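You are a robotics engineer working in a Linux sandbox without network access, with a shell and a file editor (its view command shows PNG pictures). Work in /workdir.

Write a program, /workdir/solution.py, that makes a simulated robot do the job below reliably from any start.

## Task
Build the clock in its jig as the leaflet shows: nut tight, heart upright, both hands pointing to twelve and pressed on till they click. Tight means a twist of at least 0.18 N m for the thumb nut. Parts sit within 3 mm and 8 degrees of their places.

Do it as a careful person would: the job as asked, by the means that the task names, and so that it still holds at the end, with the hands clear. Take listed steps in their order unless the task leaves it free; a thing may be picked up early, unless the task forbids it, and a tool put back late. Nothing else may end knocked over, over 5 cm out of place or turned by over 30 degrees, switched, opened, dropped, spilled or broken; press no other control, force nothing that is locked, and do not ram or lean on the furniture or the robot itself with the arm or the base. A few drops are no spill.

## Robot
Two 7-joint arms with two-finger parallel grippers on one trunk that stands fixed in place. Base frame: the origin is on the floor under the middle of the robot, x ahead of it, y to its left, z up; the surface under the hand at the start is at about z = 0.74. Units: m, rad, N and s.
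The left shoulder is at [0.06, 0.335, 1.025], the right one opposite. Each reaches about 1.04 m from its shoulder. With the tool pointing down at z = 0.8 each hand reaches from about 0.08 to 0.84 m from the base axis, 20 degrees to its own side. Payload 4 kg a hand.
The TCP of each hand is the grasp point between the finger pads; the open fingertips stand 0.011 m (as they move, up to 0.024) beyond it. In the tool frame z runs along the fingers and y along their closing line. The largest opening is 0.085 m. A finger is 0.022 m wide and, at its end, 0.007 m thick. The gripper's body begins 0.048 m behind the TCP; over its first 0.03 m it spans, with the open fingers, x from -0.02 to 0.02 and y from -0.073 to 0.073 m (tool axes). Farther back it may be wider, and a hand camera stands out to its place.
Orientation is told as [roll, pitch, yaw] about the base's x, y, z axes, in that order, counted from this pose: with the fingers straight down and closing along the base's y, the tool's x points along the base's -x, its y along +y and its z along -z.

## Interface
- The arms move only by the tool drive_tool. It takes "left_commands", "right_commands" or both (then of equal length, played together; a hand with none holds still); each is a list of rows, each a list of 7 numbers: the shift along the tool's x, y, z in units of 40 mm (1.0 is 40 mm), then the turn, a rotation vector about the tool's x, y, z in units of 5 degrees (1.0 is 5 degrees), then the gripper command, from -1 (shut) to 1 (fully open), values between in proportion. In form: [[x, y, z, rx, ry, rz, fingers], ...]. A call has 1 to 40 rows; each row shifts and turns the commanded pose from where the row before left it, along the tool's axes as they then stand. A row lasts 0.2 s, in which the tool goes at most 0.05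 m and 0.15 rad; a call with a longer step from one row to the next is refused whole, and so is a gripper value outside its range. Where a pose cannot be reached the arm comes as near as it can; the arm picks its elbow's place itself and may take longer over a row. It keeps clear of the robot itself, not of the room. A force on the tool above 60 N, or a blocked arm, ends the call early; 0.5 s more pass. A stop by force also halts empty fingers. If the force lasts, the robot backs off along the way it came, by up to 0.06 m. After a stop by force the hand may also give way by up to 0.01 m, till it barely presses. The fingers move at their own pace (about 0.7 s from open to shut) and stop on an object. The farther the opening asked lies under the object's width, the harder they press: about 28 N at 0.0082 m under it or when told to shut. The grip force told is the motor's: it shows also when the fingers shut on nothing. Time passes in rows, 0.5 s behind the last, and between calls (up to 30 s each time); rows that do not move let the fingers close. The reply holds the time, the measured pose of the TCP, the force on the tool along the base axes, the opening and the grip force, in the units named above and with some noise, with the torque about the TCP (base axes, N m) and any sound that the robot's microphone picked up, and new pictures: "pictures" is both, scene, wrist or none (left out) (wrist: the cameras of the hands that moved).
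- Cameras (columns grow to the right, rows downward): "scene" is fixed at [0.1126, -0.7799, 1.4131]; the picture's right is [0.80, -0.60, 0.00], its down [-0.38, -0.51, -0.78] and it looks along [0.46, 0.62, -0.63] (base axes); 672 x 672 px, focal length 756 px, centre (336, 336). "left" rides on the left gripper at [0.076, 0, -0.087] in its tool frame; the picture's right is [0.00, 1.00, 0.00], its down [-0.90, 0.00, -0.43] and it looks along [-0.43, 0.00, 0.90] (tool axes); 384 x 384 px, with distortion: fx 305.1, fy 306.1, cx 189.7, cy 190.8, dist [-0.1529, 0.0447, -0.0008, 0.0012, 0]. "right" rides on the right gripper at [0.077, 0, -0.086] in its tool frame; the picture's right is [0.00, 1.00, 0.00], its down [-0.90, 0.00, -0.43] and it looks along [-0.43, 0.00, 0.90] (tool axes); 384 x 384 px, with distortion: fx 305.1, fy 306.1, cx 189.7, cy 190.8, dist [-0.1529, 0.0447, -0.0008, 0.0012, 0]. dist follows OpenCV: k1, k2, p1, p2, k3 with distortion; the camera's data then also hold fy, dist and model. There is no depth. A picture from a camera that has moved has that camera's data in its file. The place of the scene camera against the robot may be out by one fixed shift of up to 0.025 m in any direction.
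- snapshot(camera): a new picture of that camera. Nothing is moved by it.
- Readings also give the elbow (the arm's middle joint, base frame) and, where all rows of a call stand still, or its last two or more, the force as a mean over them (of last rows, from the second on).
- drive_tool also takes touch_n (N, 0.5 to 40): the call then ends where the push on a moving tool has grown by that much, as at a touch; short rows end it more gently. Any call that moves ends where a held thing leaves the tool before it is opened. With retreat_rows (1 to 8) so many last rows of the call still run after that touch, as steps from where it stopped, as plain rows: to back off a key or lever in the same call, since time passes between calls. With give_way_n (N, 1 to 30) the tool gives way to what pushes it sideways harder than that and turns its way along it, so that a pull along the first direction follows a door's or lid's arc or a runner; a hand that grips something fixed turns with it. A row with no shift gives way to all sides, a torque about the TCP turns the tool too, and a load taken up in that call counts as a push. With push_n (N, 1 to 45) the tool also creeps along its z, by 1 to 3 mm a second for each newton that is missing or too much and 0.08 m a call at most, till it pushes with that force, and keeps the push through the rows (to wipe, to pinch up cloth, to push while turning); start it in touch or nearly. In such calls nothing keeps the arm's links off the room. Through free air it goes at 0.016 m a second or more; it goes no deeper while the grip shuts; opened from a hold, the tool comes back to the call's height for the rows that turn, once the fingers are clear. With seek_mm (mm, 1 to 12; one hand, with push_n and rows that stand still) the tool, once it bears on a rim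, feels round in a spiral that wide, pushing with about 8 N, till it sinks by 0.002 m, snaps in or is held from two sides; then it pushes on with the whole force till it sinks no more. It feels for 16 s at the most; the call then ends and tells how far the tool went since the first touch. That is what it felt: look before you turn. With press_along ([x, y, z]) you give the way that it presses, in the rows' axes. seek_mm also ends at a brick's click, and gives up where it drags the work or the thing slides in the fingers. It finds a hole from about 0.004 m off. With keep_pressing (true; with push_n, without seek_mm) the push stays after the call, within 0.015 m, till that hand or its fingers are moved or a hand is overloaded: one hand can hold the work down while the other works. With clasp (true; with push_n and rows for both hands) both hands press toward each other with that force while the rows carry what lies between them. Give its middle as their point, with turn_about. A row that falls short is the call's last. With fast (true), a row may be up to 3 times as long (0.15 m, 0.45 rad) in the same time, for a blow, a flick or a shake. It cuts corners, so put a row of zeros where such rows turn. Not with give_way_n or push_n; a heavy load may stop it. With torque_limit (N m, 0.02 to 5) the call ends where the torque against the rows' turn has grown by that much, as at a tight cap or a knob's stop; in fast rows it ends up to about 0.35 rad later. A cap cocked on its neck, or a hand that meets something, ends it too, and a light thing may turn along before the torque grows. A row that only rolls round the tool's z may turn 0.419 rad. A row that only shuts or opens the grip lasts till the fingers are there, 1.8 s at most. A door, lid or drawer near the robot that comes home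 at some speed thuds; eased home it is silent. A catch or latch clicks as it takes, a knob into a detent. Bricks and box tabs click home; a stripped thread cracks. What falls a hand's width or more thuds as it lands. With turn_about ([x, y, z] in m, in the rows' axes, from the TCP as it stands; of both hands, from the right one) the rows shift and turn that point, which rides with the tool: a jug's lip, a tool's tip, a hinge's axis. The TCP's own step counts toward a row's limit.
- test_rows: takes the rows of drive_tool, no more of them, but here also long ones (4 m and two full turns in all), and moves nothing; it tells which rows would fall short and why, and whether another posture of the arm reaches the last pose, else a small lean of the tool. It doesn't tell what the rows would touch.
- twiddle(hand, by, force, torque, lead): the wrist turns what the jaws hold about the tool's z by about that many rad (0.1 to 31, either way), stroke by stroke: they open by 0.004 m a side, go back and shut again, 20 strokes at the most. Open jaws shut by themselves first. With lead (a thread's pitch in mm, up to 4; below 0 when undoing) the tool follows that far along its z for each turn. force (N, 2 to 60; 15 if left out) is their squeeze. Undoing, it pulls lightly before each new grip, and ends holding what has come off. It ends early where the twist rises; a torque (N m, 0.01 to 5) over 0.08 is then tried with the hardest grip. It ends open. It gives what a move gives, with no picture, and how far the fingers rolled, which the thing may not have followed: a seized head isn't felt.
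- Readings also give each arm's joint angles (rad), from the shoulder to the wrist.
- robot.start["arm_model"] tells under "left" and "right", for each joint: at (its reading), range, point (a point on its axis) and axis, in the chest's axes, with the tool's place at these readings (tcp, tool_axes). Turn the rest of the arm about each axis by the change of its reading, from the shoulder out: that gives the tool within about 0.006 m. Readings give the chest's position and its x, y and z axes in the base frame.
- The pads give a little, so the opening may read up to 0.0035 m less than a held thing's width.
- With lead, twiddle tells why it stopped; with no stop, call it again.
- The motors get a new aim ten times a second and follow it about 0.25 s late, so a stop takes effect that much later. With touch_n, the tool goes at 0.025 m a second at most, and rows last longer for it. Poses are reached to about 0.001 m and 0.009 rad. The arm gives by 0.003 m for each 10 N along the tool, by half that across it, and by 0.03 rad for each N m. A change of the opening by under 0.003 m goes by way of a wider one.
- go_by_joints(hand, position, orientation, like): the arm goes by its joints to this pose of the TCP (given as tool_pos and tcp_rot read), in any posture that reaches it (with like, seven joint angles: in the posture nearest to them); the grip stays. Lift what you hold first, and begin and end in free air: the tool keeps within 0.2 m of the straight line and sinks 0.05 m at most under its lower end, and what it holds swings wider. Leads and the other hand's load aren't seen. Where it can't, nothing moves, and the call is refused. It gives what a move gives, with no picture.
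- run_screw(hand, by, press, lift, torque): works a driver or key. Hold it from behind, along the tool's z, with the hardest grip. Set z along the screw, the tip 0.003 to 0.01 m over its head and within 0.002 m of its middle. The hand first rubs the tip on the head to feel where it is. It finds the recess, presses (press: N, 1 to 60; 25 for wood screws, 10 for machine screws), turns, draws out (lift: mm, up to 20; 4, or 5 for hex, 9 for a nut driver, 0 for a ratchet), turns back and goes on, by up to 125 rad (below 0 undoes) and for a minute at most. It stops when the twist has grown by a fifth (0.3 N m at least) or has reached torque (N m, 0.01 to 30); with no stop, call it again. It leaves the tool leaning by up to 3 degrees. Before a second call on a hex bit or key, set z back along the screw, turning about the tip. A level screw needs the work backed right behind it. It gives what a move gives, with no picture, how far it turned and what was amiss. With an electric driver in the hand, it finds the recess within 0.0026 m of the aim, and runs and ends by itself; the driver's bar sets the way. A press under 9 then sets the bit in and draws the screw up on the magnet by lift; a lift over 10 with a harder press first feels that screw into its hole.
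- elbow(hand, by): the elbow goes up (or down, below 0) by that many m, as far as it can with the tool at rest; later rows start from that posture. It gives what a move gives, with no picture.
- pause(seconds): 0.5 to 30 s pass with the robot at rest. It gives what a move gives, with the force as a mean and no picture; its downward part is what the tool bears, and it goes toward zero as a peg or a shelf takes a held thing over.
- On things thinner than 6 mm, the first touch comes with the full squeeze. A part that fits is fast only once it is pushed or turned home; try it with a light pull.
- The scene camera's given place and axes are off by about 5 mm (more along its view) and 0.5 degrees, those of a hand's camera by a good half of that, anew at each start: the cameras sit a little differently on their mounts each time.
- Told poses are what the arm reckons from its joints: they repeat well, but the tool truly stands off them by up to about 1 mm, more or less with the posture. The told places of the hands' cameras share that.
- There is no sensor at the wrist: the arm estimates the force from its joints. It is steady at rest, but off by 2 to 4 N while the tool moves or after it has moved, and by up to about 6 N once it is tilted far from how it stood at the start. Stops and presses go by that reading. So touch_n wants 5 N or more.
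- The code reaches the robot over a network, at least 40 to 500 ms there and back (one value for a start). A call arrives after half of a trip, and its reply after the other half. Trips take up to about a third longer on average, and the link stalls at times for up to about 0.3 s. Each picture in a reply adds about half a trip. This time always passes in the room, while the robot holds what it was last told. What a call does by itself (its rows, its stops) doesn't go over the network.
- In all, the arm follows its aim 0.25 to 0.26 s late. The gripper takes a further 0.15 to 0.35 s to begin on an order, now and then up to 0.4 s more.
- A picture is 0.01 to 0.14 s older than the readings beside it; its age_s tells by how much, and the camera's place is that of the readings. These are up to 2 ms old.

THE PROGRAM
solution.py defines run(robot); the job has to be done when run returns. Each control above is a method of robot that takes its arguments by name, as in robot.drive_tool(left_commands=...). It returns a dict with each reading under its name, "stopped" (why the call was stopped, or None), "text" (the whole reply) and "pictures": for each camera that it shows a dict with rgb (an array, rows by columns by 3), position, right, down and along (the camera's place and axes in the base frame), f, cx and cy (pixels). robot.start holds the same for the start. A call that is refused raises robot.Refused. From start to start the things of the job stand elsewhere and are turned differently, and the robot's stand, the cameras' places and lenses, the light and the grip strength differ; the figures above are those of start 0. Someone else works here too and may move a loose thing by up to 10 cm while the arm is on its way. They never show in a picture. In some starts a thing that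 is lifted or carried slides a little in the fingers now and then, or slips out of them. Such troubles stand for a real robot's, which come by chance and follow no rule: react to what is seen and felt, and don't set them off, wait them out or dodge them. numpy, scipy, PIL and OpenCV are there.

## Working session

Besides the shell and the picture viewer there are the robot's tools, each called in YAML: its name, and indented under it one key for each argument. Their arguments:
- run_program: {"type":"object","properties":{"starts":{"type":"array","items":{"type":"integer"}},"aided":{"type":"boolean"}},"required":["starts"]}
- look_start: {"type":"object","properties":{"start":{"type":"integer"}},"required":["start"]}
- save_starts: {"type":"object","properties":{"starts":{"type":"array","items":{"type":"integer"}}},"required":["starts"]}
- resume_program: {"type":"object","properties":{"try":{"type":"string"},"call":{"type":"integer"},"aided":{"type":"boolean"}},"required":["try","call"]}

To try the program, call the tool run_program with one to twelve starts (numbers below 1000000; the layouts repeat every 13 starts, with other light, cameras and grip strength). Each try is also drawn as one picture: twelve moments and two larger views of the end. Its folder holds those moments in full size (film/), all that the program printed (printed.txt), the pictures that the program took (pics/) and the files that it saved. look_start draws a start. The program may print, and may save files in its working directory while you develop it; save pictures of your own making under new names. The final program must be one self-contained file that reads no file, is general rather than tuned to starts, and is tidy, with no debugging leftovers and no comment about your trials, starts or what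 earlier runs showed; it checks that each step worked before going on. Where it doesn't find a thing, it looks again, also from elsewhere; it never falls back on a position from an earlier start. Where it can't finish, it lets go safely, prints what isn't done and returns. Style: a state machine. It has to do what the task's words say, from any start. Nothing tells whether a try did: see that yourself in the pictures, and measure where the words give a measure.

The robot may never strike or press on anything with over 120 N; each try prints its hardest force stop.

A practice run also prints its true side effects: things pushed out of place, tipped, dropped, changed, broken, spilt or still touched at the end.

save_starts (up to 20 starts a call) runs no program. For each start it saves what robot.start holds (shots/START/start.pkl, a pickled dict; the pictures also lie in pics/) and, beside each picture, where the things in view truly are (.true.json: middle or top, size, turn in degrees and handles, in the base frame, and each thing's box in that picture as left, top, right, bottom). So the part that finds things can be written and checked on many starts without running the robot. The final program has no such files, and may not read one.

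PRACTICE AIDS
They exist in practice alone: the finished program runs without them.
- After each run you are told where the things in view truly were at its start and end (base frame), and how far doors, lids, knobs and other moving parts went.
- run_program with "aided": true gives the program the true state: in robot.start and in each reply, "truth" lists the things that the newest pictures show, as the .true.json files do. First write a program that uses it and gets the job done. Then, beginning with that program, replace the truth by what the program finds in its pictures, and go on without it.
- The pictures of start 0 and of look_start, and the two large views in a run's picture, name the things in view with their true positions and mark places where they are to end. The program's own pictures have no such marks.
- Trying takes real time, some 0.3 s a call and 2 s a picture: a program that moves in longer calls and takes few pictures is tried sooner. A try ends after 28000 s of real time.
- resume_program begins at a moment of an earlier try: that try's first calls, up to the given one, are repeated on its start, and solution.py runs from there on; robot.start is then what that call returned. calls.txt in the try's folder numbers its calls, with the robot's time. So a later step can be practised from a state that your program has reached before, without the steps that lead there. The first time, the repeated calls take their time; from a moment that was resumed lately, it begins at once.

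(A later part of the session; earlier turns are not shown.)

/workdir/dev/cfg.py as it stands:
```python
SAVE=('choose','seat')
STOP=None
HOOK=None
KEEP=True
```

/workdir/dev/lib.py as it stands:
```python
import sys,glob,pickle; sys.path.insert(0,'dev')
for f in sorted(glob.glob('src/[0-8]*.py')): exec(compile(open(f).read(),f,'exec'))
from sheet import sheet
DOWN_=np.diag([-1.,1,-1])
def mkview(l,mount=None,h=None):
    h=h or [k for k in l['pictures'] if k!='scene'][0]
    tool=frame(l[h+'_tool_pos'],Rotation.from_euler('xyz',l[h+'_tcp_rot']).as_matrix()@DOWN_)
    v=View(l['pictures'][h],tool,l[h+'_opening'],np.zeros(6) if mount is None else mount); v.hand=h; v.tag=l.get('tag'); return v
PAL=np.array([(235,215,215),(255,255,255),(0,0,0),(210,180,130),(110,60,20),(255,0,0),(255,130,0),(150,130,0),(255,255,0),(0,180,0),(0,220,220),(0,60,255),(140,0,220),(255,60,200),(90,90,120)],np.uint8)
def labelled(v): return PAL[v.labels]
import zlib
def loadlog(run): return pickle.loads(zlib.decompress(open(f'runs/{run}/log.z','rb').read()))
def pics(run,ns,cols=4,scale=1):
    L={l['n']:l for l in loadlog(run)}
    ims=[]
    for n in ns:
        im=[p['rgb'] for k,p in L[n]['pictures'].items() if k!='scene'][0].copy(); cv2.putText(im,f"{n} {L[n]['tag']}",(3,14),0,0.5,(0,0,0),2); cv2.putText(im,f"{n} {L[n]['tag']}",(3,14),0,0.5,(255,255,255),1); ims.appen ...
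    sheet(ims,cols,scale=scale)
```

```bash
cd /workdir && cat src/50_arm.py src/60_plan.py
```

```text
# ---------------------------------------------------------------- the arms
# A stance is [x, y, z, yaw, tilt] of the tool. Its closing line is always level, a tilt above zero
# raises the camera's side, and the yaw is unwrapped so that it follows the last joint.

DOWN = np.diag([-1.0, 1.0, -1.0])
CAMERA = np.array([0.0765, 0, -0.0865])
CAMERA_TILT = 25.5 * DEG        # with this tilt the camera looks straight down
WIDE = 0.085
SHUT = 0.0
EMPTY = np.zeros((0, 3))


class Trouble(Exception):
    """Something did not go as planned."""


def tool_pose(stance):
    x, y, z, yaw, tilt = stance
    c, s, ct, st = math.cos(yaw), math.sin(yaw), math.cos(tilt), math.sin(tilt)
    return np.array([[-c * ct, -s, -c * st, x], [-s * ct, c, -s * st, y], [st, 0, -ct, z], [0, 0, 0, 1]])


def raised(stance, height):
    return stance + np.array([0, 0, height, 0, 0])


def hull_points(x0, x1, y0, y1, z0, z1, spacing):
    """Points on the surface of a box; sizes in mm."""
    axes = [np.linspace(a, b, math.ceil(abs(b - a) / spacing) + 1) for a, b in ((x0, x1), (y0, y1), (z0, z1))]
    grid = np.stack(np.meshgrid(*axes), -1).reshape(-1, 3)
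    return grid[((grid == [x0, y0, z0]) | (grid == [x1, y1, z1])).any(1)] * MM


@cache
def hand_points(opening):
    """Points that wrap the fingers, the gripper's body, the wrist and the camera, in the tool frame."""
    half, tip = opening / 2 / MM, finger_tip(opening) / MM
    finger = np.vstack([hull_points(-11, 11, half, half + 7.5, tip - 12, tip, 6),
                        hull_points(-11, 11, half, half + 14, tip - 36, tip - 14, 11),
                        hull_points(-15, 15, half, half + 30, tip - 56, tip - 37, 15)])
    camera = hull_points(-24, 24, -24, 24, -30, 3, 16) @ spin(-Y * CAMERA_TILT).T + CAMERA
    wrist = [np.c_[ring(48, corners=12), np.full(12, z)] * MM for z in range(-300, -75, 30)]
    return np.vstack([finger, finger * [1, -1, 1], camera, *wrist, hull_points(-20, 20, -73, 73, -78, -48, 20),
                      hull_points(45, 90, -48, 48, -195, -150, 45), hull_points(-75, -45, -25, 25, -150, -100, 25)])


class Arm:
    def __init__(self, robot, side, bench):
        self.robot, self.side, self.bench = robot, side, bench
        self.sign = 1 if side == "left" else -1
        model = robot.start["arm_model"][side]
        shoulder, elbow, wrist = (np.array(model["point"][joint]) for joint in (1, 3, 5))
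        self.shoulder = np.array(robot.start["chest position"]) + shoulder @ np.array(robot.start["chest axes"])
        self.upper, self.fore, self.hand = norm(elbow - shoulder), norm(wrist - elbow), norm(model["tcp"] - wrist)
        self.mount = np.zeros(6)
        self.asked = WIDE
        self.shyness = 0.3 * (side == "left")
        self.load = EMPTY       # points of what is carried, in the tool frame
        self.held = 0.0         # the opening with which it was taken
        self.clicked = False
        self.read(robot.start)
        self.aim, self.stance, self.doubt = self.tool.copy(), self.actual(), 1.0
        self.home = np.array([0.36, self.sign * 0.52, 1.02, self.sign * 200 * DEG, 0])

    def read(self, reply):
        self.reply = reply
        self.tool = frame(reply[self.side + "_tool_pos"],
                          Rotation.from_euler("xyz", reply[self.side + "_tcp_rot"]).as_matrix() @ DOWN)
        self.opening = reply[self.side + "_opening"]
        self.clicked |= re.search(r"heard:.*(snap|click)", reply.get("text", "")) is not None

    def actual(self):
        return self.stance_of(self.tool, -self.sign * self.reply[self.side + "_joint angles"][6])

    def stance_of(self, tool, twist=0.0):
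        """The stance of a tool pose, with the last joint within half a turn of a twist."""
        yaw, tilt = azimuth(tool[:3, 1]) - 90 * DEG, math.atan2(tool[2, 0], -tool[2, 2])
        middle = azimuth(tool[:3, 3] - self.hand * tool[:3, 2] - self.shoulder) + self.sign * 180 * DEG + twist
        return np.r_[tool[:3, 3], middle + wrap(yaw - middle), tilt]

    def strain(self, stance):
        """How awkward a stance is for the arm: 0 is easy, and from 1 on it is out of reach."""
        tool = tool_pose(stance)
        span = tool[:3, 3] - self.hand * tool[:3, 2] - self.shoulder
        length, bearing = norm(span), azimuth(span)
        spare = self.upper + self.fore - length
        if spare < 0.006 or norm(span[:2]) < 0.24 or tool[0, 3] < 0.22:
            return math.inf
        slope = math.asin(span[2] / length) - math.acos((self.fore ** 2 + length ** 2 - self.upper ** 2) / (2 * self.fore * length))
        forearm = math.cos(slope) * heading(bearing) + math.sin(slope) * Z
        bend = math.acos(np.clip(forearm @ tool[:3, 2], -1, 1))
        droop = (math.sin(slope) * heading(bearing) - math.cos(slope) * Z) @ tool[:3, 2]    # at 0 the wrist may flip over
        twist = stance[3] - bearing - self.sign * 180 * DEG
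        swerve = math.asin(np.clip(tool[:3, 2] @ heading(bearing + 90 * DEG) / max(math.sin(bend), 0.5), -1, 1))
        return max(0.0, (0.04 - spare) / 0.034, (0.36 - length) / 0.07, (bend - 90 * DEG) / (22 * DEG), 1 - droop / 0.25,
                   (abs(twist) + 0.7 * abs(swerve) - 110 * DEG) / (55 * DEG))

    def points(self, stance, opening=None):
        opening = round(max(self.asked, self.opening) if opening is None else opening, 3)
        return apply(tool_pose(stance), np.vstack([hand_points(opening), self.load]))

    def free(self, stance, margin, most):
        return self.strain(stance) < most and self.bench.headroom(self.points(stance)) >= margin

    def above(self, stance, least):
        """The lowest free stance that is at least so far above another."""
        for height in np.arange(least, 0.15, 0.005):
            if self.bench.headroom(self.points(raised(stance, height))) >= 0.01:
                break
        return raised(stance, height)

    def drive(self, stances, opening=None, still=0, picture=False, **options):
        """Send the tool through stances, a row each, and then stand still for some rows."""
        if opening is not None:
            self.asked = opening
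        grip = float(np.clip(2 * self.asked / WIDE - 1, -1, 1))
        rows, before = [], self.aim.copy()
        for stance in stances:
            step = inverse(self.aim) @ tool_pose(stance)
            rows.append([*map(float, step[:3, 3] / 0.04), *map(float, spin_vector(step[:3, :3]) / (5 * DEG)), grip])
            self.aim, self.stance = tool_pose(stance), np.array(stance)
        rows += [[0.0] * 6 + [grip]] * still
        while rows:
            batch, rows = rows[:40], rows[40:]
            self.read(self.robot.drive_tool(**{self.side + "_commands": batch}, **options,
                                            pictures="wrist" if picture and not rows else "none"))
            if self.reply["stopped"]:
                break
        if len(self.load) and (self.opening < self.held - 5 * MM or "left the tool" in (self.reply["stopped"] or "")):
            self.load = EMPTY
            self.resync()
            raise Trouble("it slipped out of the fingers")
        miss = self.tool[:3, 3] - self.aim[:3, 3]
        if self.reply["stopped"] or "push_n" in options or norm(miss) > 12 * MM:
            self.resync()
            return False
        distance = norm(before[:3, 3] - self.aim[:3, 3])
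        if distance > 2 * MM:
            # The aim is reckoned from the landings, each a little off it; it is the less sure the longer the way.
            self.doubt = 1 - 1 / (1 + self.doubt + (distance / 0.08) ** 2)
            self.aim[:3, 3] += self.doubt * miss
            self.stance[:3] = self.aim[:3, 3]
        return True

    def resync(self):
        """Take the tool's place as the aim, after a call that ended elsewhere than asked."""
        stance = self.actual()
        turned = norm(spin_vector(self.aim[:3, :3].T @ self.tool[:3, :3])) > 0.02
        self.aim = frame(self.tool[:3, 3], (self.tool if turned else self.aim)[:3, :3])
        self.stance, self.doubt = (stance if turned else np.r_[stance[:3], self.stance[3:]]), 10.0

    def line(self, goal, step=0.03, turn=0.1):
        """Stances on the straight way to a goal, easing in and out."""
        return eased([self.stance, goal], step, turn)

    def grip(self, opening):
        self.drive([], opening, still=1)

    def lower(self, goal, near=2 * MM):
        """Go down slowly to a stance or to a touch that is felt twice; tells whether it came near the stance."""
        for _ in range(4):
            before = self.tool[2, 3]
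            self.drive(self.line(goal, 4 * MM), touch_n=6)
            if self.tool[2, 3] - goal[2] < near or before - self.tool[2, 3] < 1.5 * MM:
                break
        return self.tool[2, 3] - goal[2] < near

    def press(self, force, **options):
        """Push straight down."""
        self.drive([], still=4, push_n=force, press_along=[float(v) for v in -self.aim[2, :3]], **options)

    def twiddle(self, angle, torque):
        """Turn what lies between the fingers; tells whether it took the torque and turned no farther."""
        self.read(self.robot.twiddle(hand=self.side, by=angle, force=15, torque=torque))
        self.resync()
        return "rose to the torque" in (self.reply["stopped"] or "") and abs(self.reply["fingers rolled"]) < 0.15

    def rise(self, least, picture=False):
        """Go straight up until the hand and its load are above everything."""
        if not self.drive(self.line(self.above(self.stance, least), 0.012), still=int(picture), picture=picture):
            raise Trouble(f"the {self.side} hand does not come up: {self.reply['stopped']}")

    def route(self, goal):
        """Stances on a way to a goal that stays in reach and low, but above everything."""
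        change = goal - self.stance
        share = np.linspace(0, 1, 8 + round(norm(change[:3]) / 0.02 + norm(change[3:]) / 0.25))[:, None]
        direct = self.stance + change * share
        arch = np.minimum(1, 5 * np.minimum(share, 1 - share))
        inward = unit(self.shoulder[:2] + [0.38, 0] - direct[:, :2])
        margin = min(0.008, *(self.bench.headroom(self.points(end)) - 2 * MM for end in (self.stance, goal)))
        most = max(1, self.strain(self.stance) + 0.05)
        apart = np.abs(share - share.T) * len(share)
        for pull in (0, 0.03, 0.07, -0.06, 0.12, 0.2):
            way = direct + arch * np.c_[inward * pull, np.zeros((len(share), 3))]
            for _ in range(3):
                lack = np.array([margin - self.bench.headroom(self.points(stance)) for stance in way])
                if lack.max() <= 0:
                    break
                way[1:-1, 2] += np.maximum(np.where(lack > 0, lack + 2 * MM, 0) - 0.012 * np.maximum(apart - 1, 0), 0).max(1)[1:-1]
            if all(self.free(stance, margin, most) for stance in way[1:-1]):
                return way
        return None

    def unwind(self):
        """Bring the arm back to its usual posture, high above the table."""
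        self.drive(self.line(raised(self.stance, max(0.0, 1.02 - self.stance[2]))))
        bearing = -self.sign * 15 * DEG
        for tilt, ahead in itertools.product((50, 35, 65), (0.48, 0.4)):
            tool = tool_pose([*(self.shoulder + ahead * heading(bearing))[:2], 1.08, bearing + math.pi, tilt * DEG])
            try:
                self.read(self.robot.go_by_joints(
                    hand=self.side, position=tool[:3, 3].tolist(), like=[bearing, 0.1, 0.0, 1.9, 0.0, 0.3, 0.0],
                    orientation=Rotation.from_matrix(tool[:3, :3] @ DOWN).as_euler("xyz").tolist()))
                return self.resync()
            except self.robot.Refused:
                continue
        raise Trouble(f"the {self.side} arm does not get back to its usual posture")

    def travel(self, goal, opening=None, picture=False):
        if abs(self.reply[self.side + "_joint angles"][4]) > 90 * DEG + abs(self.stance[4]):
            self.unwind()
        way = self.route(goal)
        if way is None:
            hub = np.r_[self.shoulder[:2] + [0.42, -self.sign * 0.1], 0.96, (self.stance[3] + goal[3]) / 2, 0]
            way = self.route(hub)
            if way is None or not self.drive(eased(way)) or (way := self.route(goal)) is None:
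                raise Trouble(f"the {self.side} arm finds no way")
        pace = (0.022, 0.11) if len(self.load) else (0.042, 0.135)
        if not self.drive(eased(way, *pace), opening, still=int(picture), picture=picture):
            raise Trouble(f"the {self.side} arm stopped on its way: {self.reply['stopped']}")
        return self.view() if picture else None

    def view(self):
        return View(self.reply["pictures"][self.side], self.tool, self.opening, self.mount)

    def viewpoint(self, target, distance, twist=0.0, tilt=CAMERA_TILT):
        """The free stance nearest to the wanted twist and tilt from which the camera looks at a target."""
        ahead = azimuth(target - self.shoulder) + self.sign * 180 * DEG
        changes = itertools.product(range(-120, 121, 15), range(-45, 46, 5), (0, 0.03, 0.07))
        for turn, tip, back in sorted(changes, key=lambda c: abs(c[0]) / 6 + abs(c[1]) + 300 * c[2]):
            stance = np.array([0, 0, 0, ahead + twist + turn * DEG, tilt + tip * DEG])
            sight = CAMERA + spin(-Y * (CAMERA_TILT - 3 * DEG)) @ Z * (distance + back)
            stance[:3] = target - tool_pose(stance)[:3, :3] @ sight
            if self.free(stance, 0.015, 0.85):
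                return stance, abs(turn) / 6 + abs(tip) + 300 * back
        return None, math.inf

    def look(self, target, distance, twist=0.0, tilt=CAMERA_TILT):
        stance, _ = self.viewpoint(target, distance, twist, tilt)
        if stance is None:
            raise Trouble(f"the {self.side} arm cannot look at {np.round(target, 2)}")
        return self.travel(stance, None if len(self.load) else WIDE, picture=True)


def eased(way, step=0.03, turn=0.1):
    """Stances along a way, no more than a step and a turn apart, starting and ending slowly."""
    way = np.array(way)
    legs = np.diff(way, axis=0)
    rows = np.r_[0, np.cumsum(np.maximum(np.linalg.norm(legs[:, :3], axis=1) / step,
                                         np.linalg.norm(legs[:, 3:], axis=1) / turn) + 1e-9)]
    count = math.ceil(rows[-1]) + 2
    pace = np.minimum(np.minimum(np.arange(count) + 0.7, count - 0.3 - np.arange(count)) / 2, 1)
    marks = np.cumsum(pace) / pace.sum() * rows[-1]
    return np.array([np.interp(marks, rows, column) for column in way.T]).T


# ---------------------------------------------------------------- planning

PAD = 11 * MM               # half the width of a finger
ABOVE_FLOOR = 1.6 * MM      # the fingertips stay so far above what lies under them
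TILTS = np.array([-35, -25, -12, 0, 12, 22, 32, 42, 55, 65]) * DEG


@dataclass
class Move:
    """How a part is to be taken and where it is to be put."""

    cost: float
    arm: Arm
    grip: Grip
    grasp: np.ndarray       # the stance in which the fingers close
    hold: np.ndarray        # the part's pose in the tool frame
    width: float
    put_tilt: float
    final: bool             # whether it goes to its seat or onto the table
    opening: float = WIDE
    put: np.ndarray = None  # the stance in which the fingers open again
    crowding: float = 0.0   # how much of the cost is due to things near the part


def closing_yaws(grip, pose):
    """Yaws of the tool whose closing line crosses a part as the grip wants it."""
    if grip.angle is not None:
        lines = [pose[:3, :3] @ heading(grip.angle * DEG)]
    elif abs(pose[2, 2]) > 0.997:
        lines = [heading(angle * DEG) for angle in range(0, 180, 15)]
    else:
        lines = [unit(np.cross(Z, pose[:3, 2]))]
    return [azimuth(line) + side * 90 * DEG for line in lines if abs(line[2]) < 0.3 for side in (1, -1)]


def upright_tilt(turn):
    """The tool's tilt at which a part, so turned in the tool frame, stands upright."""
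    return math.atan2(turn[0, 2], -turn[2, 2])


def pad_places(part, grip, turn, tilt, put_tilt, final):
    """Ways to set the pads on a part that is so turned in the tool frame: (cost, its origin there, its width).

    The fingertips keep off what lies under them when it is taken, and when it is seated or stood up.
    """
    low, high = part.span(grip, turn)
    touch = np.c_[np.tile(grip.anchor, (24, 1)), np.linspace(*grip.band, 24)] * MM @ turn.T
    middle = touch.mean(0)
    floors = []
    for angle, putting in [(tilt, False), (put_tilt, True)][:1 + (final or part.kind == "peg")]:
        up = [math.sin(angle), 0, -math.cos(angle)] @ turn
        sunk = final if putting else up[2] > 0.99
        under = grip.band[0] * MM if sunk else (part.shape.points @ up).min()
        floors.append((math.sin(angle), math.cos(angle), under + ABOVE_FLOOR))
    for offset in (0, -3, 3, -6, 6):
        x = middle[0] + offset * MM
        tip = min(middle[2] + 9 * MM, *((x * s - PAD * abs(s) - floor) / c for s, c, floor in floors))
        share = np.mean((np.abs(touch[:, 0] - x) < PAD - 2 * MM) & (touch[:, 2] < tip))
        if share * np.ptp(grip.band) > 5:
            origin = np.array([-x, -(low + high) / 2, finger_tip(high - low) - tip])
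            yield 2.5 * max(0, 0.85 - share) + 0.04 * abs(offset) + 1.5 * (not grip.seats), origin, high - low


def placing(arm, hold, goal, yaw, tilt):
    """The stance of that yaw and tilt which brings the origin of a held part to a point."""
    tool = tool_pose([0, 0, 0, yaw, tilt])
    tool[:3, 3] = goal - tool[:3, :3] @ hold[:3, 3]
    return arm.stance_of(tool)


def seatings(arm, part, hold, seat):
    """All stances that bring a held part to its seat."""
    tilt = upright_tilt(hold)
    yaw = azimuth(seat[:3, 0]) - azimuth((tool_pose([0, 0, 0, 0, tilt]) @ hold)[:3, 0])
    return [placing(arm, hold, seat[:3, 3], yaw + turn, tilt) for turn in np.arange(0, TURN - 0.01, part.period or 15 * DEG)]


def effort(arm, stance):
    """The cost of working in a stance; infinite if it, or the way up from it, is out of reach."""
    strain = max(arm.strain(stance), arm.strain(raised(stance, 0.06)))
    twist = stance[3] - azimuth(stance[:3] - arm.shoulder) - arm.sign * 180 * DEG
    return 1.5 * strain ** 2 + 0.06 * twist ** 2 + 0.6 * stance[4] ** 2 if strain < 0.97 else math.inf


class Planner:
    """Chooses the arm and the stances with which a part is taken and put."""

    def __init__(self, arms, bench):
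        self.arms, self.bench = arms, bench
        self.failed = []    # stances in which taking something went wrong

    def crowding(self, stance, opening):
        """The cost of the hand's nearness to other things in a stance."""
        gap = self.bench.clearance(apply(tool_pose(raised(stance, 2.5 * MM)), hand_points(round(opening, 3))), 3.5 * MM)
        return 0.0 if gap > 0.008 else 12 * ((0.008 - gap) / 0.008) ** 4

    def grasps(self, part, pose, final):
        """The ways to take a part, as moves that have no end yet."""
        for grip in part.grips:
            for yaw, tilt in itertools.product(closing_yaws(grip, pose) if grip.seats or not final else (), TILTS):
                axes = tool_pose([0, 0, 0, yaw, tilt])[:3, :3]
                turn = axes.T @ pose[:3, :3]
                for more, put_tilt in self.put_tilts(part, turn, final):
                    for cost, origin, width in pad_places(part, grip, turn, tilt, put_tilt, final):
                        for arm in self.arms:
                            grasp = arm.stance_of(frame(pose[:3, 3] - axes @ origin, axes))
                            again = sum(norm(grasp[:2] - old[:2]) < 0.02 and norm(wrap(grasp[3:] - old[3:])) < 0.3
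                                        for old in self.failed)
                            yield Move(cost + more + effort(arm, grasp) + arm.shyness + 2 * again,
                                       arm, grip, grasp, frame(origin, turn), width, put_tilt, final)

    @staticmethod
    def put_tilts(part, turn, final):
        """Tilts with which a part, so turned in the tool frame, may be put, and the cost of what is then left to do."""
        standing = upright_tilt(turn)
        if final:
            return [(0, standing)] if part.tilts[0] - 5 < standing / DEG < part.tilts[1] + 5 else []
        options = []
        for cost, wanted, basin in ((0, standing, part.basin), (4, standing + 90 * DEG, 12), (4, standing - 90 * DEG, 12)):
            tilt = np.clip(wrap(wanted), TILTS[0] - 3 * DEG, TILTS[-1])
            if abs(wrap(wanted - tilt)) < basin * DEG:
                options.append((cost + 2 * abs(wrap(wanted - tilt)), tilt))
        return options

    def table_puts(self, part, move, spots):
        """Stances that set a held part down at one of the spots, with their costs."""
        arm, hand = move.arm, hand_points(round(move.width + 6 * MM, 3))
        for yaw in np.arange(12) * 30 * DEG:
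            tool = tool_pose([0, 0, 0, yaw, move.put_tilt])
            pose = tool @ move.hold
            fall = max(0.0, apply(pose, part.shape.points)[:, 2].min() - apply(tool, hand)[:, 2].min() + MM)
            for cost, spot in spots if fall < (MM if part.kind == "peg" else 15 * MM) else ():
                goal = rested(part.shape, pose[:3, :3], *spot, self.bench.top + fall)
                stance = placing(arm, move.hold, goal[:3, 3], yaw, move.put_tilt)
                bearing = azimuth(goal[:3, 3] - self.arms[0].shoulder)
                if lean(goal) > 60 * DEG:
                    cost += 2 * wrap(azimuth(-goal[:3, 2]) - bearing) ** 2
                elif part.kind in ("movement", "hand"):
                    cost += 0.3 * wrap(azimuth(goal[:3, 0]) - bearing) ** 2
                yield cost + effort(arm, stance) + 50 * fall, stance

    def best_put(self, move, puts, limit):
        """The cheapest of the puts with the room for the hand counted in, if it costs less than the limit."""
        best = None
        for cost, put in sorted(puts, key=lambda option: option[0]):
            if cost >= limit:
                break
            cost += self.crowding(put, move.width + 6 * MM)
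            if cost < limit:
                best, limit = (cost, put), cost - 0.05
        return best

    def cheapest(self, part, moves, puts, limit):
        best = None
        for move in sorted(moves, key=lambda move: move.cost):
            if move.cost >= limit:
                break
            move.crowding, move.opening = min((self.crowding(move.grasp, opening) + extra, opening) for opening, extra in
                                              ((min(move.width + 9 * MM, WIDE), 0.0), (move.width + 5 * MM, 0.3)))
            move.cost += move.crowding
            if move.cost >= limit or gripper_shape(round(move.opening, 3)).gaps(apply(move.hold, part.shape.wire)).min() < MM:
                continue
            if option := self.best_put(move, puts(move), limit - move.cost):
                move.cost, move.put = move.cost + option[0], option[1]
                best, limit = move, move.cost - 0.1
        return best

    def to_seat(self, part, pose, seat, limit):
        """The best way to bring a part straight to its seat, if there is one."""
        def puts(move):
            return [(effort(move.arm, stance), stance) for stance in seatings(move.arm, part, move.hold, seat)]

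        return self.cheapest(part, self.grasps(part, pose, True), puts, limit)

    def to_table(self, part, pose, limit):
        """The best way to set a part down in the open, nearer to upright or handier than it lies now."""
        spots = self.bench.open_spots(part.shape.radius, pose[:2, 3], self.arms[0].shoulder)
        return self.cheapest(part, self.grasps(part, pose, False), lambda move: self.table_puts(part, move, spots), limit)

    def unload(self, part, move):
        """The best stance in which to set down a part that is in the hand, if there is one."""
        move.put_tilt = np.clip(upright_tilt(move.hold), TILTS[0], TILTS[-1])
        spots = self.bench.open_spots(part.shape.radius, move.arm.stance[:2], self.arms[0].shoulder)
        option = self.best_put(move, self.table_puts(part, move, spots), 50)
        return option and option[1]
```

```bash
cd /workdir && cat src/40_bench.py dev/wrap.py dev/ed.py dev/off.py
```

```text
# ---------------------------------------------------------------- the table

class Bench:
    """A map of the paints on the table in 1 mm cells, and the bodies known to stand on it."""

    CORNER, CELLS = np.array([0.15, -0.9]), np.array([1000, 1600])
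    PLANE = 12 * MM         # height at which pictures are laid on the map
    LOOSE = 25 * MM         # no small loose part is taller
    TALL = 65 * MM          # nor is the movement, or a dial that is propped on something
    FLAT = 14 * MM          # no loose wooden plate is taller

    def __init__(self, top):
        self.top = top
        self.jig = self.leaflet = None
        self.built = {}     # the pose of each part that is in the clock
        self.tallest = self.TALL
        self.wipe()

    def wipe(self):
        self.labels = np.full(self.CELLS, -1, np.int8)
        self.slant = np.full(self.CELLS, np.inf, np.float32)
        self.distances = None

    def cell(self, points):
        cells = np.clip(np.round((np.asarray(points)[..., :2] - self.CORNER) / MM).astype(int), 0, self.CELLS - 1)
        return cells[..., 0], cells[..., 1]

    def place(self, cells):
        return self.CORNER + np.asarray(cells) * MM

    def bodies(self, but=None):
        """The jig and the parts in it, as shapes with poses."""
        return [(JIG, self.jig)] + [(part.shape, pose) for part, pose in self.built.items() if part is not but]

    def add(self, view, without=(), grace=0.35):
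        """Lay a view on the map where it looks down about as steeply as the one before."""
        labels = view.labels.copy()

        def cover(shape, pose, label, paints=None):
            labels[(cv2.dilate(np.uint8(view.silhouette(shape, pose, paints)), np.ones((7, 7))) > 0) & view.free] = label

        if self.leaflet is not None:
            cover(LEAFLET, self.leaflet, -1)
            for shape, pose in self.bodies():
                cover(shape, pose, LABEL["wood"], set(shape.paints) - {"wood"})
        for shape, pose in without:
            cover(shape, pose, LABEL["table"])
        height = view.eye[2] - self.top - self.PLANE
        (i0, i1), (j0, j1) = self.cell(view.eye + np.array([[-0.8], [0.8]]) * height)
        grid = self.place(np.stack(np.mgrid[i0:i1 + 1, j0:j1 + 1], -1))
        pixels = np.float32(view.project(np.dstack([grid, np.full(grid.shape[:2], self.top + self.PLANE)])))
        seen = cv2.remap(np.float32(labels), pixels[..., 0], pixels[..., 1], cv2.INTER_NEAREST, borderValue=-1)
        slant = np.linalg.norm(grid - view.eye[:2], axis=2) / height
        window = np.s_[i0:i1 + 1, j0:j1 + 1]
        newer = (seen >= 0) & (slant < np.minimum(self.slant[window] + grace, 0.8))
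        self.labels[window][newer], self.slant[window][newer] = seen[newer], slant[newer]
        self.distances = None

    def erase(self, shape, pose):
        """Take a body off the map."""
        mask = np.zeros(self.CELLS, np.uint8)
        for corners in shape.corners:
            cv2.fillConvexPoly(mask, cv2.convexHull(np.int32(np.c_[self.cell(apply(pose, corners))][:, ::-1])), 1)
        self.labels[cv2.dilate(mask, np.ones((13, 13))) > 0] = LABEL["table"]
        self.distances = None

    def painted(self, *paints):
        return np.uint8(np.isin(self.labels, [LABEL[paint] for paint in paints]))

    def find_plate(self, shape, period):
        """Where the map best shows a large wooden body standing free: (score, pose)."""
        step, reach = 4, 30
        wood, table, white, yellow = (cv2.resize(np.float32(self.painted(*paints)), None, fx=1 / step, fy=1 / step,
                                                 interpolation=cv2.INTER_AREA)
                                      for paints in (("wood",), ("table",), ("white",), WARM))
        best = (-1.0, None)
        for yaw in np.arange(-period / 2, period / 2 + 1e-6, 4 * DEG):
            drawing = np.zeros((2 * reach + 1,) * 2, np.uint8)
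            for paint, corners in zip(shape.paints, shape.corners):
                outline = (corners @ spin(Z * yaw).T)[:, 1::-1] / (step * MM) + reach
                shade = {"wood": 1, "white": 2, "yellow": 3}.get(paint, 1)
                cv2.fillConvexPoly(drawing, cv2.convexHull(np.int32(outline * 16)), shade, cv2.LINE_8, 4)
            around = (cv2.dilate(drawing, np.ones((7, 7))) > 0) & (drawing == 0)
            terms = [(wood, drawing == 1, 2.0), (white, drawing == 2, 0.5), (yellow, drawing == 3, 0.5), (table, around, 1.0)]
            terms = [term for term in terms if term[1].any()]
            score = sum(cv2.filter2D(mask, -1, np.float32(region) * weight / region.sum()) for mask, region, weight in terms)
            _, peak, _, (j, i) = cv2.minMaxLoc(score / sum(term[2] for term in terms))
            if peak > best[0]:
                best = peak, upright(*self.place((np.array([i, j]) + 0.5) * step), self.top, yaw)
        return best

    def spots(self, part):
        """Places where the map shows the part's paint, those most like it first."""
        family = WARM if part.paint in WARM else (part.paint,)
        mask = cv2.morphologyEx(self.painted(*family), cv2.MORPH_OPEN, np.ones((5, 5)))
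        count, blobs, stats, middles = cv2.connectedComponentsWithStats(mask)
        size = np.ptp(part.shape.points[:, :2], axis=0).max() / MM
        found = []
        for number in range(1, count):
            j, i, width, height, area = stats[number]
            window = np.s_[max(i - 8, 0):i + height + 8, max(j - 8, 0):j + width + 8]
            blob, labels = blobs[window] == number, self.labels[window]
            beside = labels[(cv2.dilate(np.uint8(blob), np.ones((13, 13))) > 0) & ~blob & (labels >= 0)]
            if not 60 < area < 9000 or not len(beside) or np.mean(beside == LABEL["table"]) < 0.2 > np.mean(beside == LABEL["wood"]):
                continue
            length = 2 * cv2.minEnclosingCircle(np.float32(np.argwhere(blob)))[1]
            doubt = abs(math.log(length / (size + 5))) + 0.3 * (1 - np.mean(labels[blob] == LABEL[part.paint]))
            if doubt < 0.75:
                found.append((doubt + 0.3 * np.mean(beside != LABEL["table"]), self.place(middles[number][::-1])))
        return [place for _, place in sorted(found, key=lambda spot: spot[0])]

    def floors(self, spot):
        """Heights of the surfaces on which something near a spot may lie."""
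        i, j = self.cell(spot)
        off_centre = norm(spot - self.jig[:2, 3]) / MM
        if off_centre < 100 and len(self.built) >= 2:
            heights = [36.3] + [45.6] * int(off_centre < 35) + [0] * int(off_centre > 90)
        elif off_centre < 105:
            heights = [0, 10, 20, 26]
        else:
            wood = np.mean(self.labels[max(i - 25, 0):i + 26, max(j - 25, 0):j + 26] == LABEL["wood"])
            heights = [0] + [10, 14] * int(wood > 0.25)
        return [self.top + height * MM for height in heights]

    def room(self):
        """Distance of each cell from the loose parts, and from flat wooden things."""
        if self.distances is None:
            loose = np.uint8((self.labels > LABEL["white"]) & (self.labels != LABEL["wood"]))
            flat = cv2.circle(self.painted("wood"), tuple(map(int, self.cell(self.jig[:2, 3])))[::-1], 125, 0, -1)
            self.distances = [cv2.distanceTransform(1 - cv2.morphologyEx(mask, cv2.MORPH_OPEN, np.ones((4, 4))),
                                                    cv2.DIST_L2, 5) * MM for mask in (loose, flat)]
        return self.distances

    def open_spots(self, radius, near, shoulder):
        """Places in the open and in easy reach of a shoulder, for something of that radius: (cost, place)."""
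        other = cv2.morphologyEx(1 - self.painted("table"), cv2.MORPH_OPEN, np.ones((5, 5)))
        places = np.mgrid[0.36:0.74:0.01, -0.62:0.2:0.01].reshape(2, -1).T
        room = np.minimum(cv2.distanceTransform(1 - other, cv2.DIST_L2, 5)[self.cell(places)] * MM,
                          np.linalg.norm(places - self.jig[:2, 3], axis=1) - 0.11) - radius
        cost = (20 * np.maximum(0.06 - room, 0) + 200 * np.maximum(0.02 - room, 0) + 1.5 * np.linalg.norm(places - near, axis=1)
                + 30 * np.maximum(np.abs(np.linalg.norm(places - shoulder[:2], axis=1) - 0.53) - 0.1, 0))
        spots = []
        for _ in range(6):
            spots.append((cost.min(), places[cost.argmin()]))
            cost = np.where(np.linalg.norm(places - spots[-1][1], axis=1) < 0.08, np.inf, cost)
        return spots

    def clearance(self, points, enough):
        """How near the points come to anything on the table; a gap that is enough counts as wide
        toward the table and toward bodies whose place is known well."""
        height, cells = points[:, 2] - self.top, self.cell(points)
        gap = height.min()
        for shape, pose in self.bodies():
            local = apply(inverse(pose), points)
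            near = ((local > shape.points.min(0) - 0.01) & (local < shape.points.max(0) + 0.01)).all(1)
            if near.any():
                gap = min(gap, shape.gaps(local[near]).min())
        loose, flat = self.room()
        return min(gap * 0.008 / enough, np.maximum(loose[cells], height - self.LOOSE).min(),
                   np.maximum(flat[cells], (height - self.FLAT) * 0.008 / enough).min(),
                   BEHIND_LEAFLET.gaps(apply(inverse(self.leaflet), points)).min() - 0.004)

    def headroom(self, points):
        """How far the points are above everything, taken broadly, and from the leaflet."""
        if self.jig is None:
            return points[:, 2].min() - self.top - 0.2
        skyline = np.full(len(points), self.top + self.tallest)
        for shape, pose in self.bodies():
            near = np.linalg.norm(points[:, :2] - pose[:2, 3], axis=1) < shape.radius + 0.025
            skyline[near] = np.maximum(skyline[near], pose[2, 3] + shape.points[:, 2].max())
        return min((points[:, 2] - skyline).min(), BEHIND_LEAFLET.gaps(apply(inverse(self.leaflet), points)).min())


# ================= development wrapper (not part of the final program)
import pickle, zlib, io, os, time, glob, traceback
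RESUME = None
_print=print; _out=[]
def print(*a): _out.append(' '.join(map(str,a)))
#CONFIG
class Rec:
    def __init__(s, robot, base=0):
        s.r=robot; s.start=robot.start; s.Refused=robot.Refused; s.n=base; s.log=[]; s.tag=''; s.verbose=False
    def __getattr__(s, name):
        f=getattr(s.r,name)
        def call(**k):
            s.n+=1
            o=f(**k)
            if o.get('pictures'):
                s.log.append(dict({kk:v for kk,v in o.items() if kk not in('text',)},tag=s.tag,n=s.n))
            special=name!='drive_tool' or 'push_n' in k or o.get('stopped') or 'torque_limit' in k
            if special:
                h=k.get('hand') or ('left' if 'left_commands' in k else 'right')
                extra=[l.split('; the commanded')[0] for l in o['text'].split('\n') if not l.startswith(('left_','right_','chest','time_s','left joints','right joints','truth'))]
                print(f"   #{s.n} t{o['time_s']} {name}",{a:b for a,b in k.items() if 'commands' not in a and a not in('pictures','press_along')},np.round(np.array(o[h+'_tool_pos'])*1e3,1),'F',o[h+'_wrist_force'],'op',o[h+'_opening'],' | '.join(extra).replace('the force on the tool changed by as much as was asked','TOUCH').replace(' hand)',')')[:400])
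            s.last=o
            return o
        return call
def _named():
    d={k:v for k,v in globals().items() if isinstance(v,(Shape,State)) or (isinstance(v,type) and v.__module__==Shape.__module__)}
    d.update({'S'+s.name:s for s in State})
    return d
def _dump(b,name):
    ids={id(v):k for k,v in _named().items()}
    class P(pickle.Pickler):
        def persistent_id(s,o):
            if isinstance(o,Rec): return 'robot'
            if isinstance(o,Part): return 'part:'+o.name
            return ids.get(id(o))
    f=io.BytesIO(); d=b.bench.distances; b.bench.distances=None
    keep=[(v,{k:v.__dict__.pop(k) for k in('tones',) if k in v.__dict__}) for v in [v for _,v in b.overview]+b.views]
    for _,v in b.overview: v.masks={}
    P(f).dump(b); b.bench.distances=d
    for v,k in keep: v.__dict__.update(k)
    open(name,'wb').write(zlib.compress(f.getvalue(),1))
def _load(name,robot):
    named=_named(); parts={p.name:p for p in leaflet_steps()}
    class U(pickle.Unpickler):
        def persistent_load(s,k):
            return robot if k=='robot' else parts[k[5:]] if k.startswith('part:') else named[k]
    return U(io.BytesIO(zlib.decompress(open(name,'rb').read()))).load()
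def _sname(sh):
    return next((k for k,v in globals().items() if v is sh),sh.paints[0])
def _ps(p): return f"({p[0,3]*1e3:.1f},{p[1,3]*1e3:.1f},{p[2,3]*1e3:.1f} yaw{azimuth(p[:3,0])/DEG:.1f} lean{lean(p)/DEG:.1f})"
def _st(s): return f"[{s[0]*1e3:.1f},{s[1]*1e3:.1f},{s[2]*1e3:.1f},{s[3]/DEG:.0f},{s[4]/DEG:.0f}]"
_t0=time.time(); _tiles=[]; _quiet=[0]; _rec=[None]
def _tile(v,shape,pose,text,others=()):
    loc,n,px,w=find_edges(v,shape,pose,2,others); al=v.project(apply(pose,shape.points))
    lo,hi=np.maximum(al.min(0),0),np.minimum(al.max(0),384); c=(lo+hi)/2; half=max((hi-lo).max()/2*1.15,30); zoom=100/half
    M=np.array([[zoom,0,-(c[0]-half)*zoom],[0,zoom,-(c[1]-half)*zoom]],float)
    im=cv2.warpAffine(v.rgb,M,(200,200),flags=cv2.INTER_CUBIC).clip(0,255).astype(np.uint8)
    if len(loc):
        for u in v.project(apply(pose,loc)): cv2.circle(im,tuple(int(q) for q in ((u-c+half)*zoom).round()),0,(0,255,255),-1)
    cv2.putText(im,text,(2,12),0,0.4,(255,255,255),2); cv2.putText(im,text,(2,12),0,0.4,(0,0,0),1)
    _tiles.append(im)
_fit=fit
def fit(shape,pose,views,slack,*a,**k):
    p,ag=_fit(shape,pose,views,slack,*a,**k)
    if not _quiet[0] and _rec[0]:
        d=(p[:3,3]-pose[:3,3])*1e3; w=spin_vector(p[:3,:3]@pose[:3,:3].T)/DEG
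        if k.get('axes') is not None: d=k['axes'].T@d; w=k['axes'].T@w
        print(f"   #{_rec[0].n} fit {_sname(shape)} {_ps(p)} ag {ag:.2f} d{np.round(d,1)} w{np.round(w,1)}"+(f" mount{np.round(k['mount']*1e3,1)}" if k.get('mount') is not None else ''))
        if shape is not PLAIN_DIAL: _tile(views[-1],shape,p,f"{_rec[0].n} {_sname(shape)} {ag:.2f}",k.get('others',()))
    return p,ag
_search=search_pose
def search_pose(part,views,spot,floors,*a,**k):
    _quiet[0]+=1; t=time.process_time()
    try: p,sc,ag=_search(part,views,spot,floors,*a,**k)
    finally: _quiet[0]-=1
    if _rec[0]:
        print(f"   #{_rec[0].n} search {part.name} {_ps(p)} iou {sc:.2f} ag {ag:.2f} paint {has_paint(views[0],part,p)} {time.process_time()-t:.1f}s")
        for v in views: _tile(v,part.shape,p,f"{_rec[0].n} {part.name[:8]} {sc:.2f} {ag:.2f}")
    return p,sc,ag
_sdial=search_dial
def search_dial(views,spot):
    _quiet[0]+=1; t=time.process_time()
    try: p,ag=_sdial(views,spot)
    finally: _quiet[0]-=1
    if _rec[0] and p is not None:
        print(f"   #{_rec[0].n} search dial {_ps(p)} ag {ag:.2f} {time.process_time()-t:.1f}s"); _tile(views[-1],DIAL,p,f"{_rec[0].n} dial {ag:.2f}")
    return p,ag
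_hold=find_hold
def _truth(reply,part):
    T=reply.get('truth') or []; T=T['things'] if isinstance(T,dict) else T
    return T
def find_hold(part,hold,view,*a,**k):
    _quiet[0]+=1; t=time.process_time()
    try: h,ag=_hold(part,hold,view,*a,**k)
    finally: _quiet[0]-=1
    r=_rec[0]
    if r:
        p=view.tool@h; pts=part.shape.points; c=apply(p,(pts.min(0)+pts.max(0))/2)
        tr=[t for t in _truth(r.last,part) if norm(t['centre']-c)<0.02]
        tr=f"truth-fit {np.round((tr[0]['centre']-c)@view.tool[:3,:3]*1e3,1)} tilt {tr[0]['tilt']} yaw {wrap((tr[0]['yaw']+90)*DEG-azimuth(p[:3,0]),part.period or 1e-3)/DEG:.0f}" if tr else ''
        print(f"   #{r.n} hold d{np.round((apply(h,part.shape.middle)-apply(hold,part.shape.middle))*1e3,1)} w{np.round(spin_vector(h[:3,:3]@hold[:3,:3].T)/DEG,1)} lean {lean(p)/DEG:.0f} ag {ag:.2f} {time.process_time()-t:.1f}s {tr}")
        _tile(view,part.shape,p,f"{r.n} hold {ag:.2f}"); r.log[-1]['hold']=(part.name,hold.copy(),np.array(view.pose))
    return h,ag
def _wrapstate(name):
    f=getattr(Builder,name)
    def g(b):
        r=b.robot; r.tag=name+' '+(b.part.name if b.part else '')
        open('debug.txt','w').write('\n'.join(_out)+'\n')
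        if name in SAVE: _dump(b,f'state_{r.n:04d}.z')
        t=time.process_time()
        if name not in('choose',): print(f"#{r.n} t{r.last['time_s'] if 'last' in r.__dict__ else 0} {r.tag} ({time.time()-_t0:.0f})")
        if STOP and STOP(b,name): return State.DONE
        out=f(b)
        if name=='plan' and out is State.GRASP:
            m=b.move; print(f"   cost {m.cost:.2f} {m.arm.side} grasp{_st(m.grasp)} put{_st(m.put)} w{m.width*1e3:.1f} op{m.opening*1e3:.1f} final {m.final} {time.process_time()-t:.1f}s")
        if name in('grasp','seat','tighten') and b.move:
            a=b.move.arm; print(f"   opening {a.opening*1e3:.1f} tool-put {np.round((a.tool[:3,3]-b.move.put[:3])*1e3,1) if name!='grasp' else ''}")
        return out
    setattr(Builder,name,g)
def run(robot):
    for s in State:
        if s is not State.DONE: _wrapstate(s.name.lower())
    r=_rec[0]=Rec(robot,RESUME[1] if RESUME else 0)
    b=_load(f'/workdir/runs/{RESUME[0]}/state_{RESUME[1]:04d}.z',r) if RESUME else Builder(r)
    try:
        if HOOK: HOOK(b)
        b.run()
    except Exception: _print(traceback.format_exc()[-900:]); print(traceback.format_exc())
    finally:
        if KEEP: open('log.z','wb').write(zlib.compress(pickle.dumps(r.log),1))
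        for k in range(0,len(_tiles),40):
            ims=_tiles[k:k+40]
            while len(ims)%8: ims.append(ims[0]*0)
            cv2.imwrite(f'tiles{k//40}.png',np.vstack([np.hstack(ims[i:i+8]) for i in range(0,len(ims),8)])[...,::-1])
        open('debug.txt','w').write('\n'.join(_out)+'\n')
        _print('\n'.join([l[:150] for l in _out if not l.startswith(('#',' '))][-8:]))
        _print('calls',r.n,'cpu',round(time.process_time()),'built',len(b.bench.built))
def sub(f,a,b,n=1):
    f='/workdir/'+f if not f.startswith('/') else f
    s=open(f).read(); assert s.count(a)>=1,(f,a); open(f,'w').write(s.replace(a,b) if n==0 else s.replace(a,b,n))
def between(f,a,b,new):
    f='/workdir/'+f if not f.startswith('/') else f
    s=open(f).read(); i=s.index(a); j=s.index(b,i) if b else len(s); open(f,'w').write(s[:i]+new+s[j:])
G,K,V,F,B,A,PL,BU=['src/'+n+'.py' for n in '10_geometry 20_kit 30_vision 35_fit 40_bench 50_arm 60_plan 80_build'.split()]
W='dev/wrap.py'
import sys,glob,os
sys.path.insert(0,'dev')
_src=''.join(open(f).read() for f in sorted(glob.glob('src/*.py')))
exec(compile(_src,'src','exec'))
_w=open('dev/wrap.py').read().replace('#CONFIG',open('dev/cfg.py').read()).replace("def print(*a): _out.append(' '.join(map(str,a)))","")
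exec(compile(_w,'wrap','exec'))
exec(open('dev/lib.py').read().split('\n',2)[2])
np.set_printoptions(suppress=True,linewidth=170)
def state(run,n): return _load(f'runs/{run}/state_{n:04d}.z',None)
def showmap(b,name='v/a.png',marks=()):
    im=PAL[b.bench.labels].copy()
    for m in marks: cv2.circle(im,tuple(map(int,b.bench.cell(m)))[::-1],6,(255,0,255),2)
    cv2.imwrite(name,im[::-1,::-1,::-1][100:,100:-100])
```

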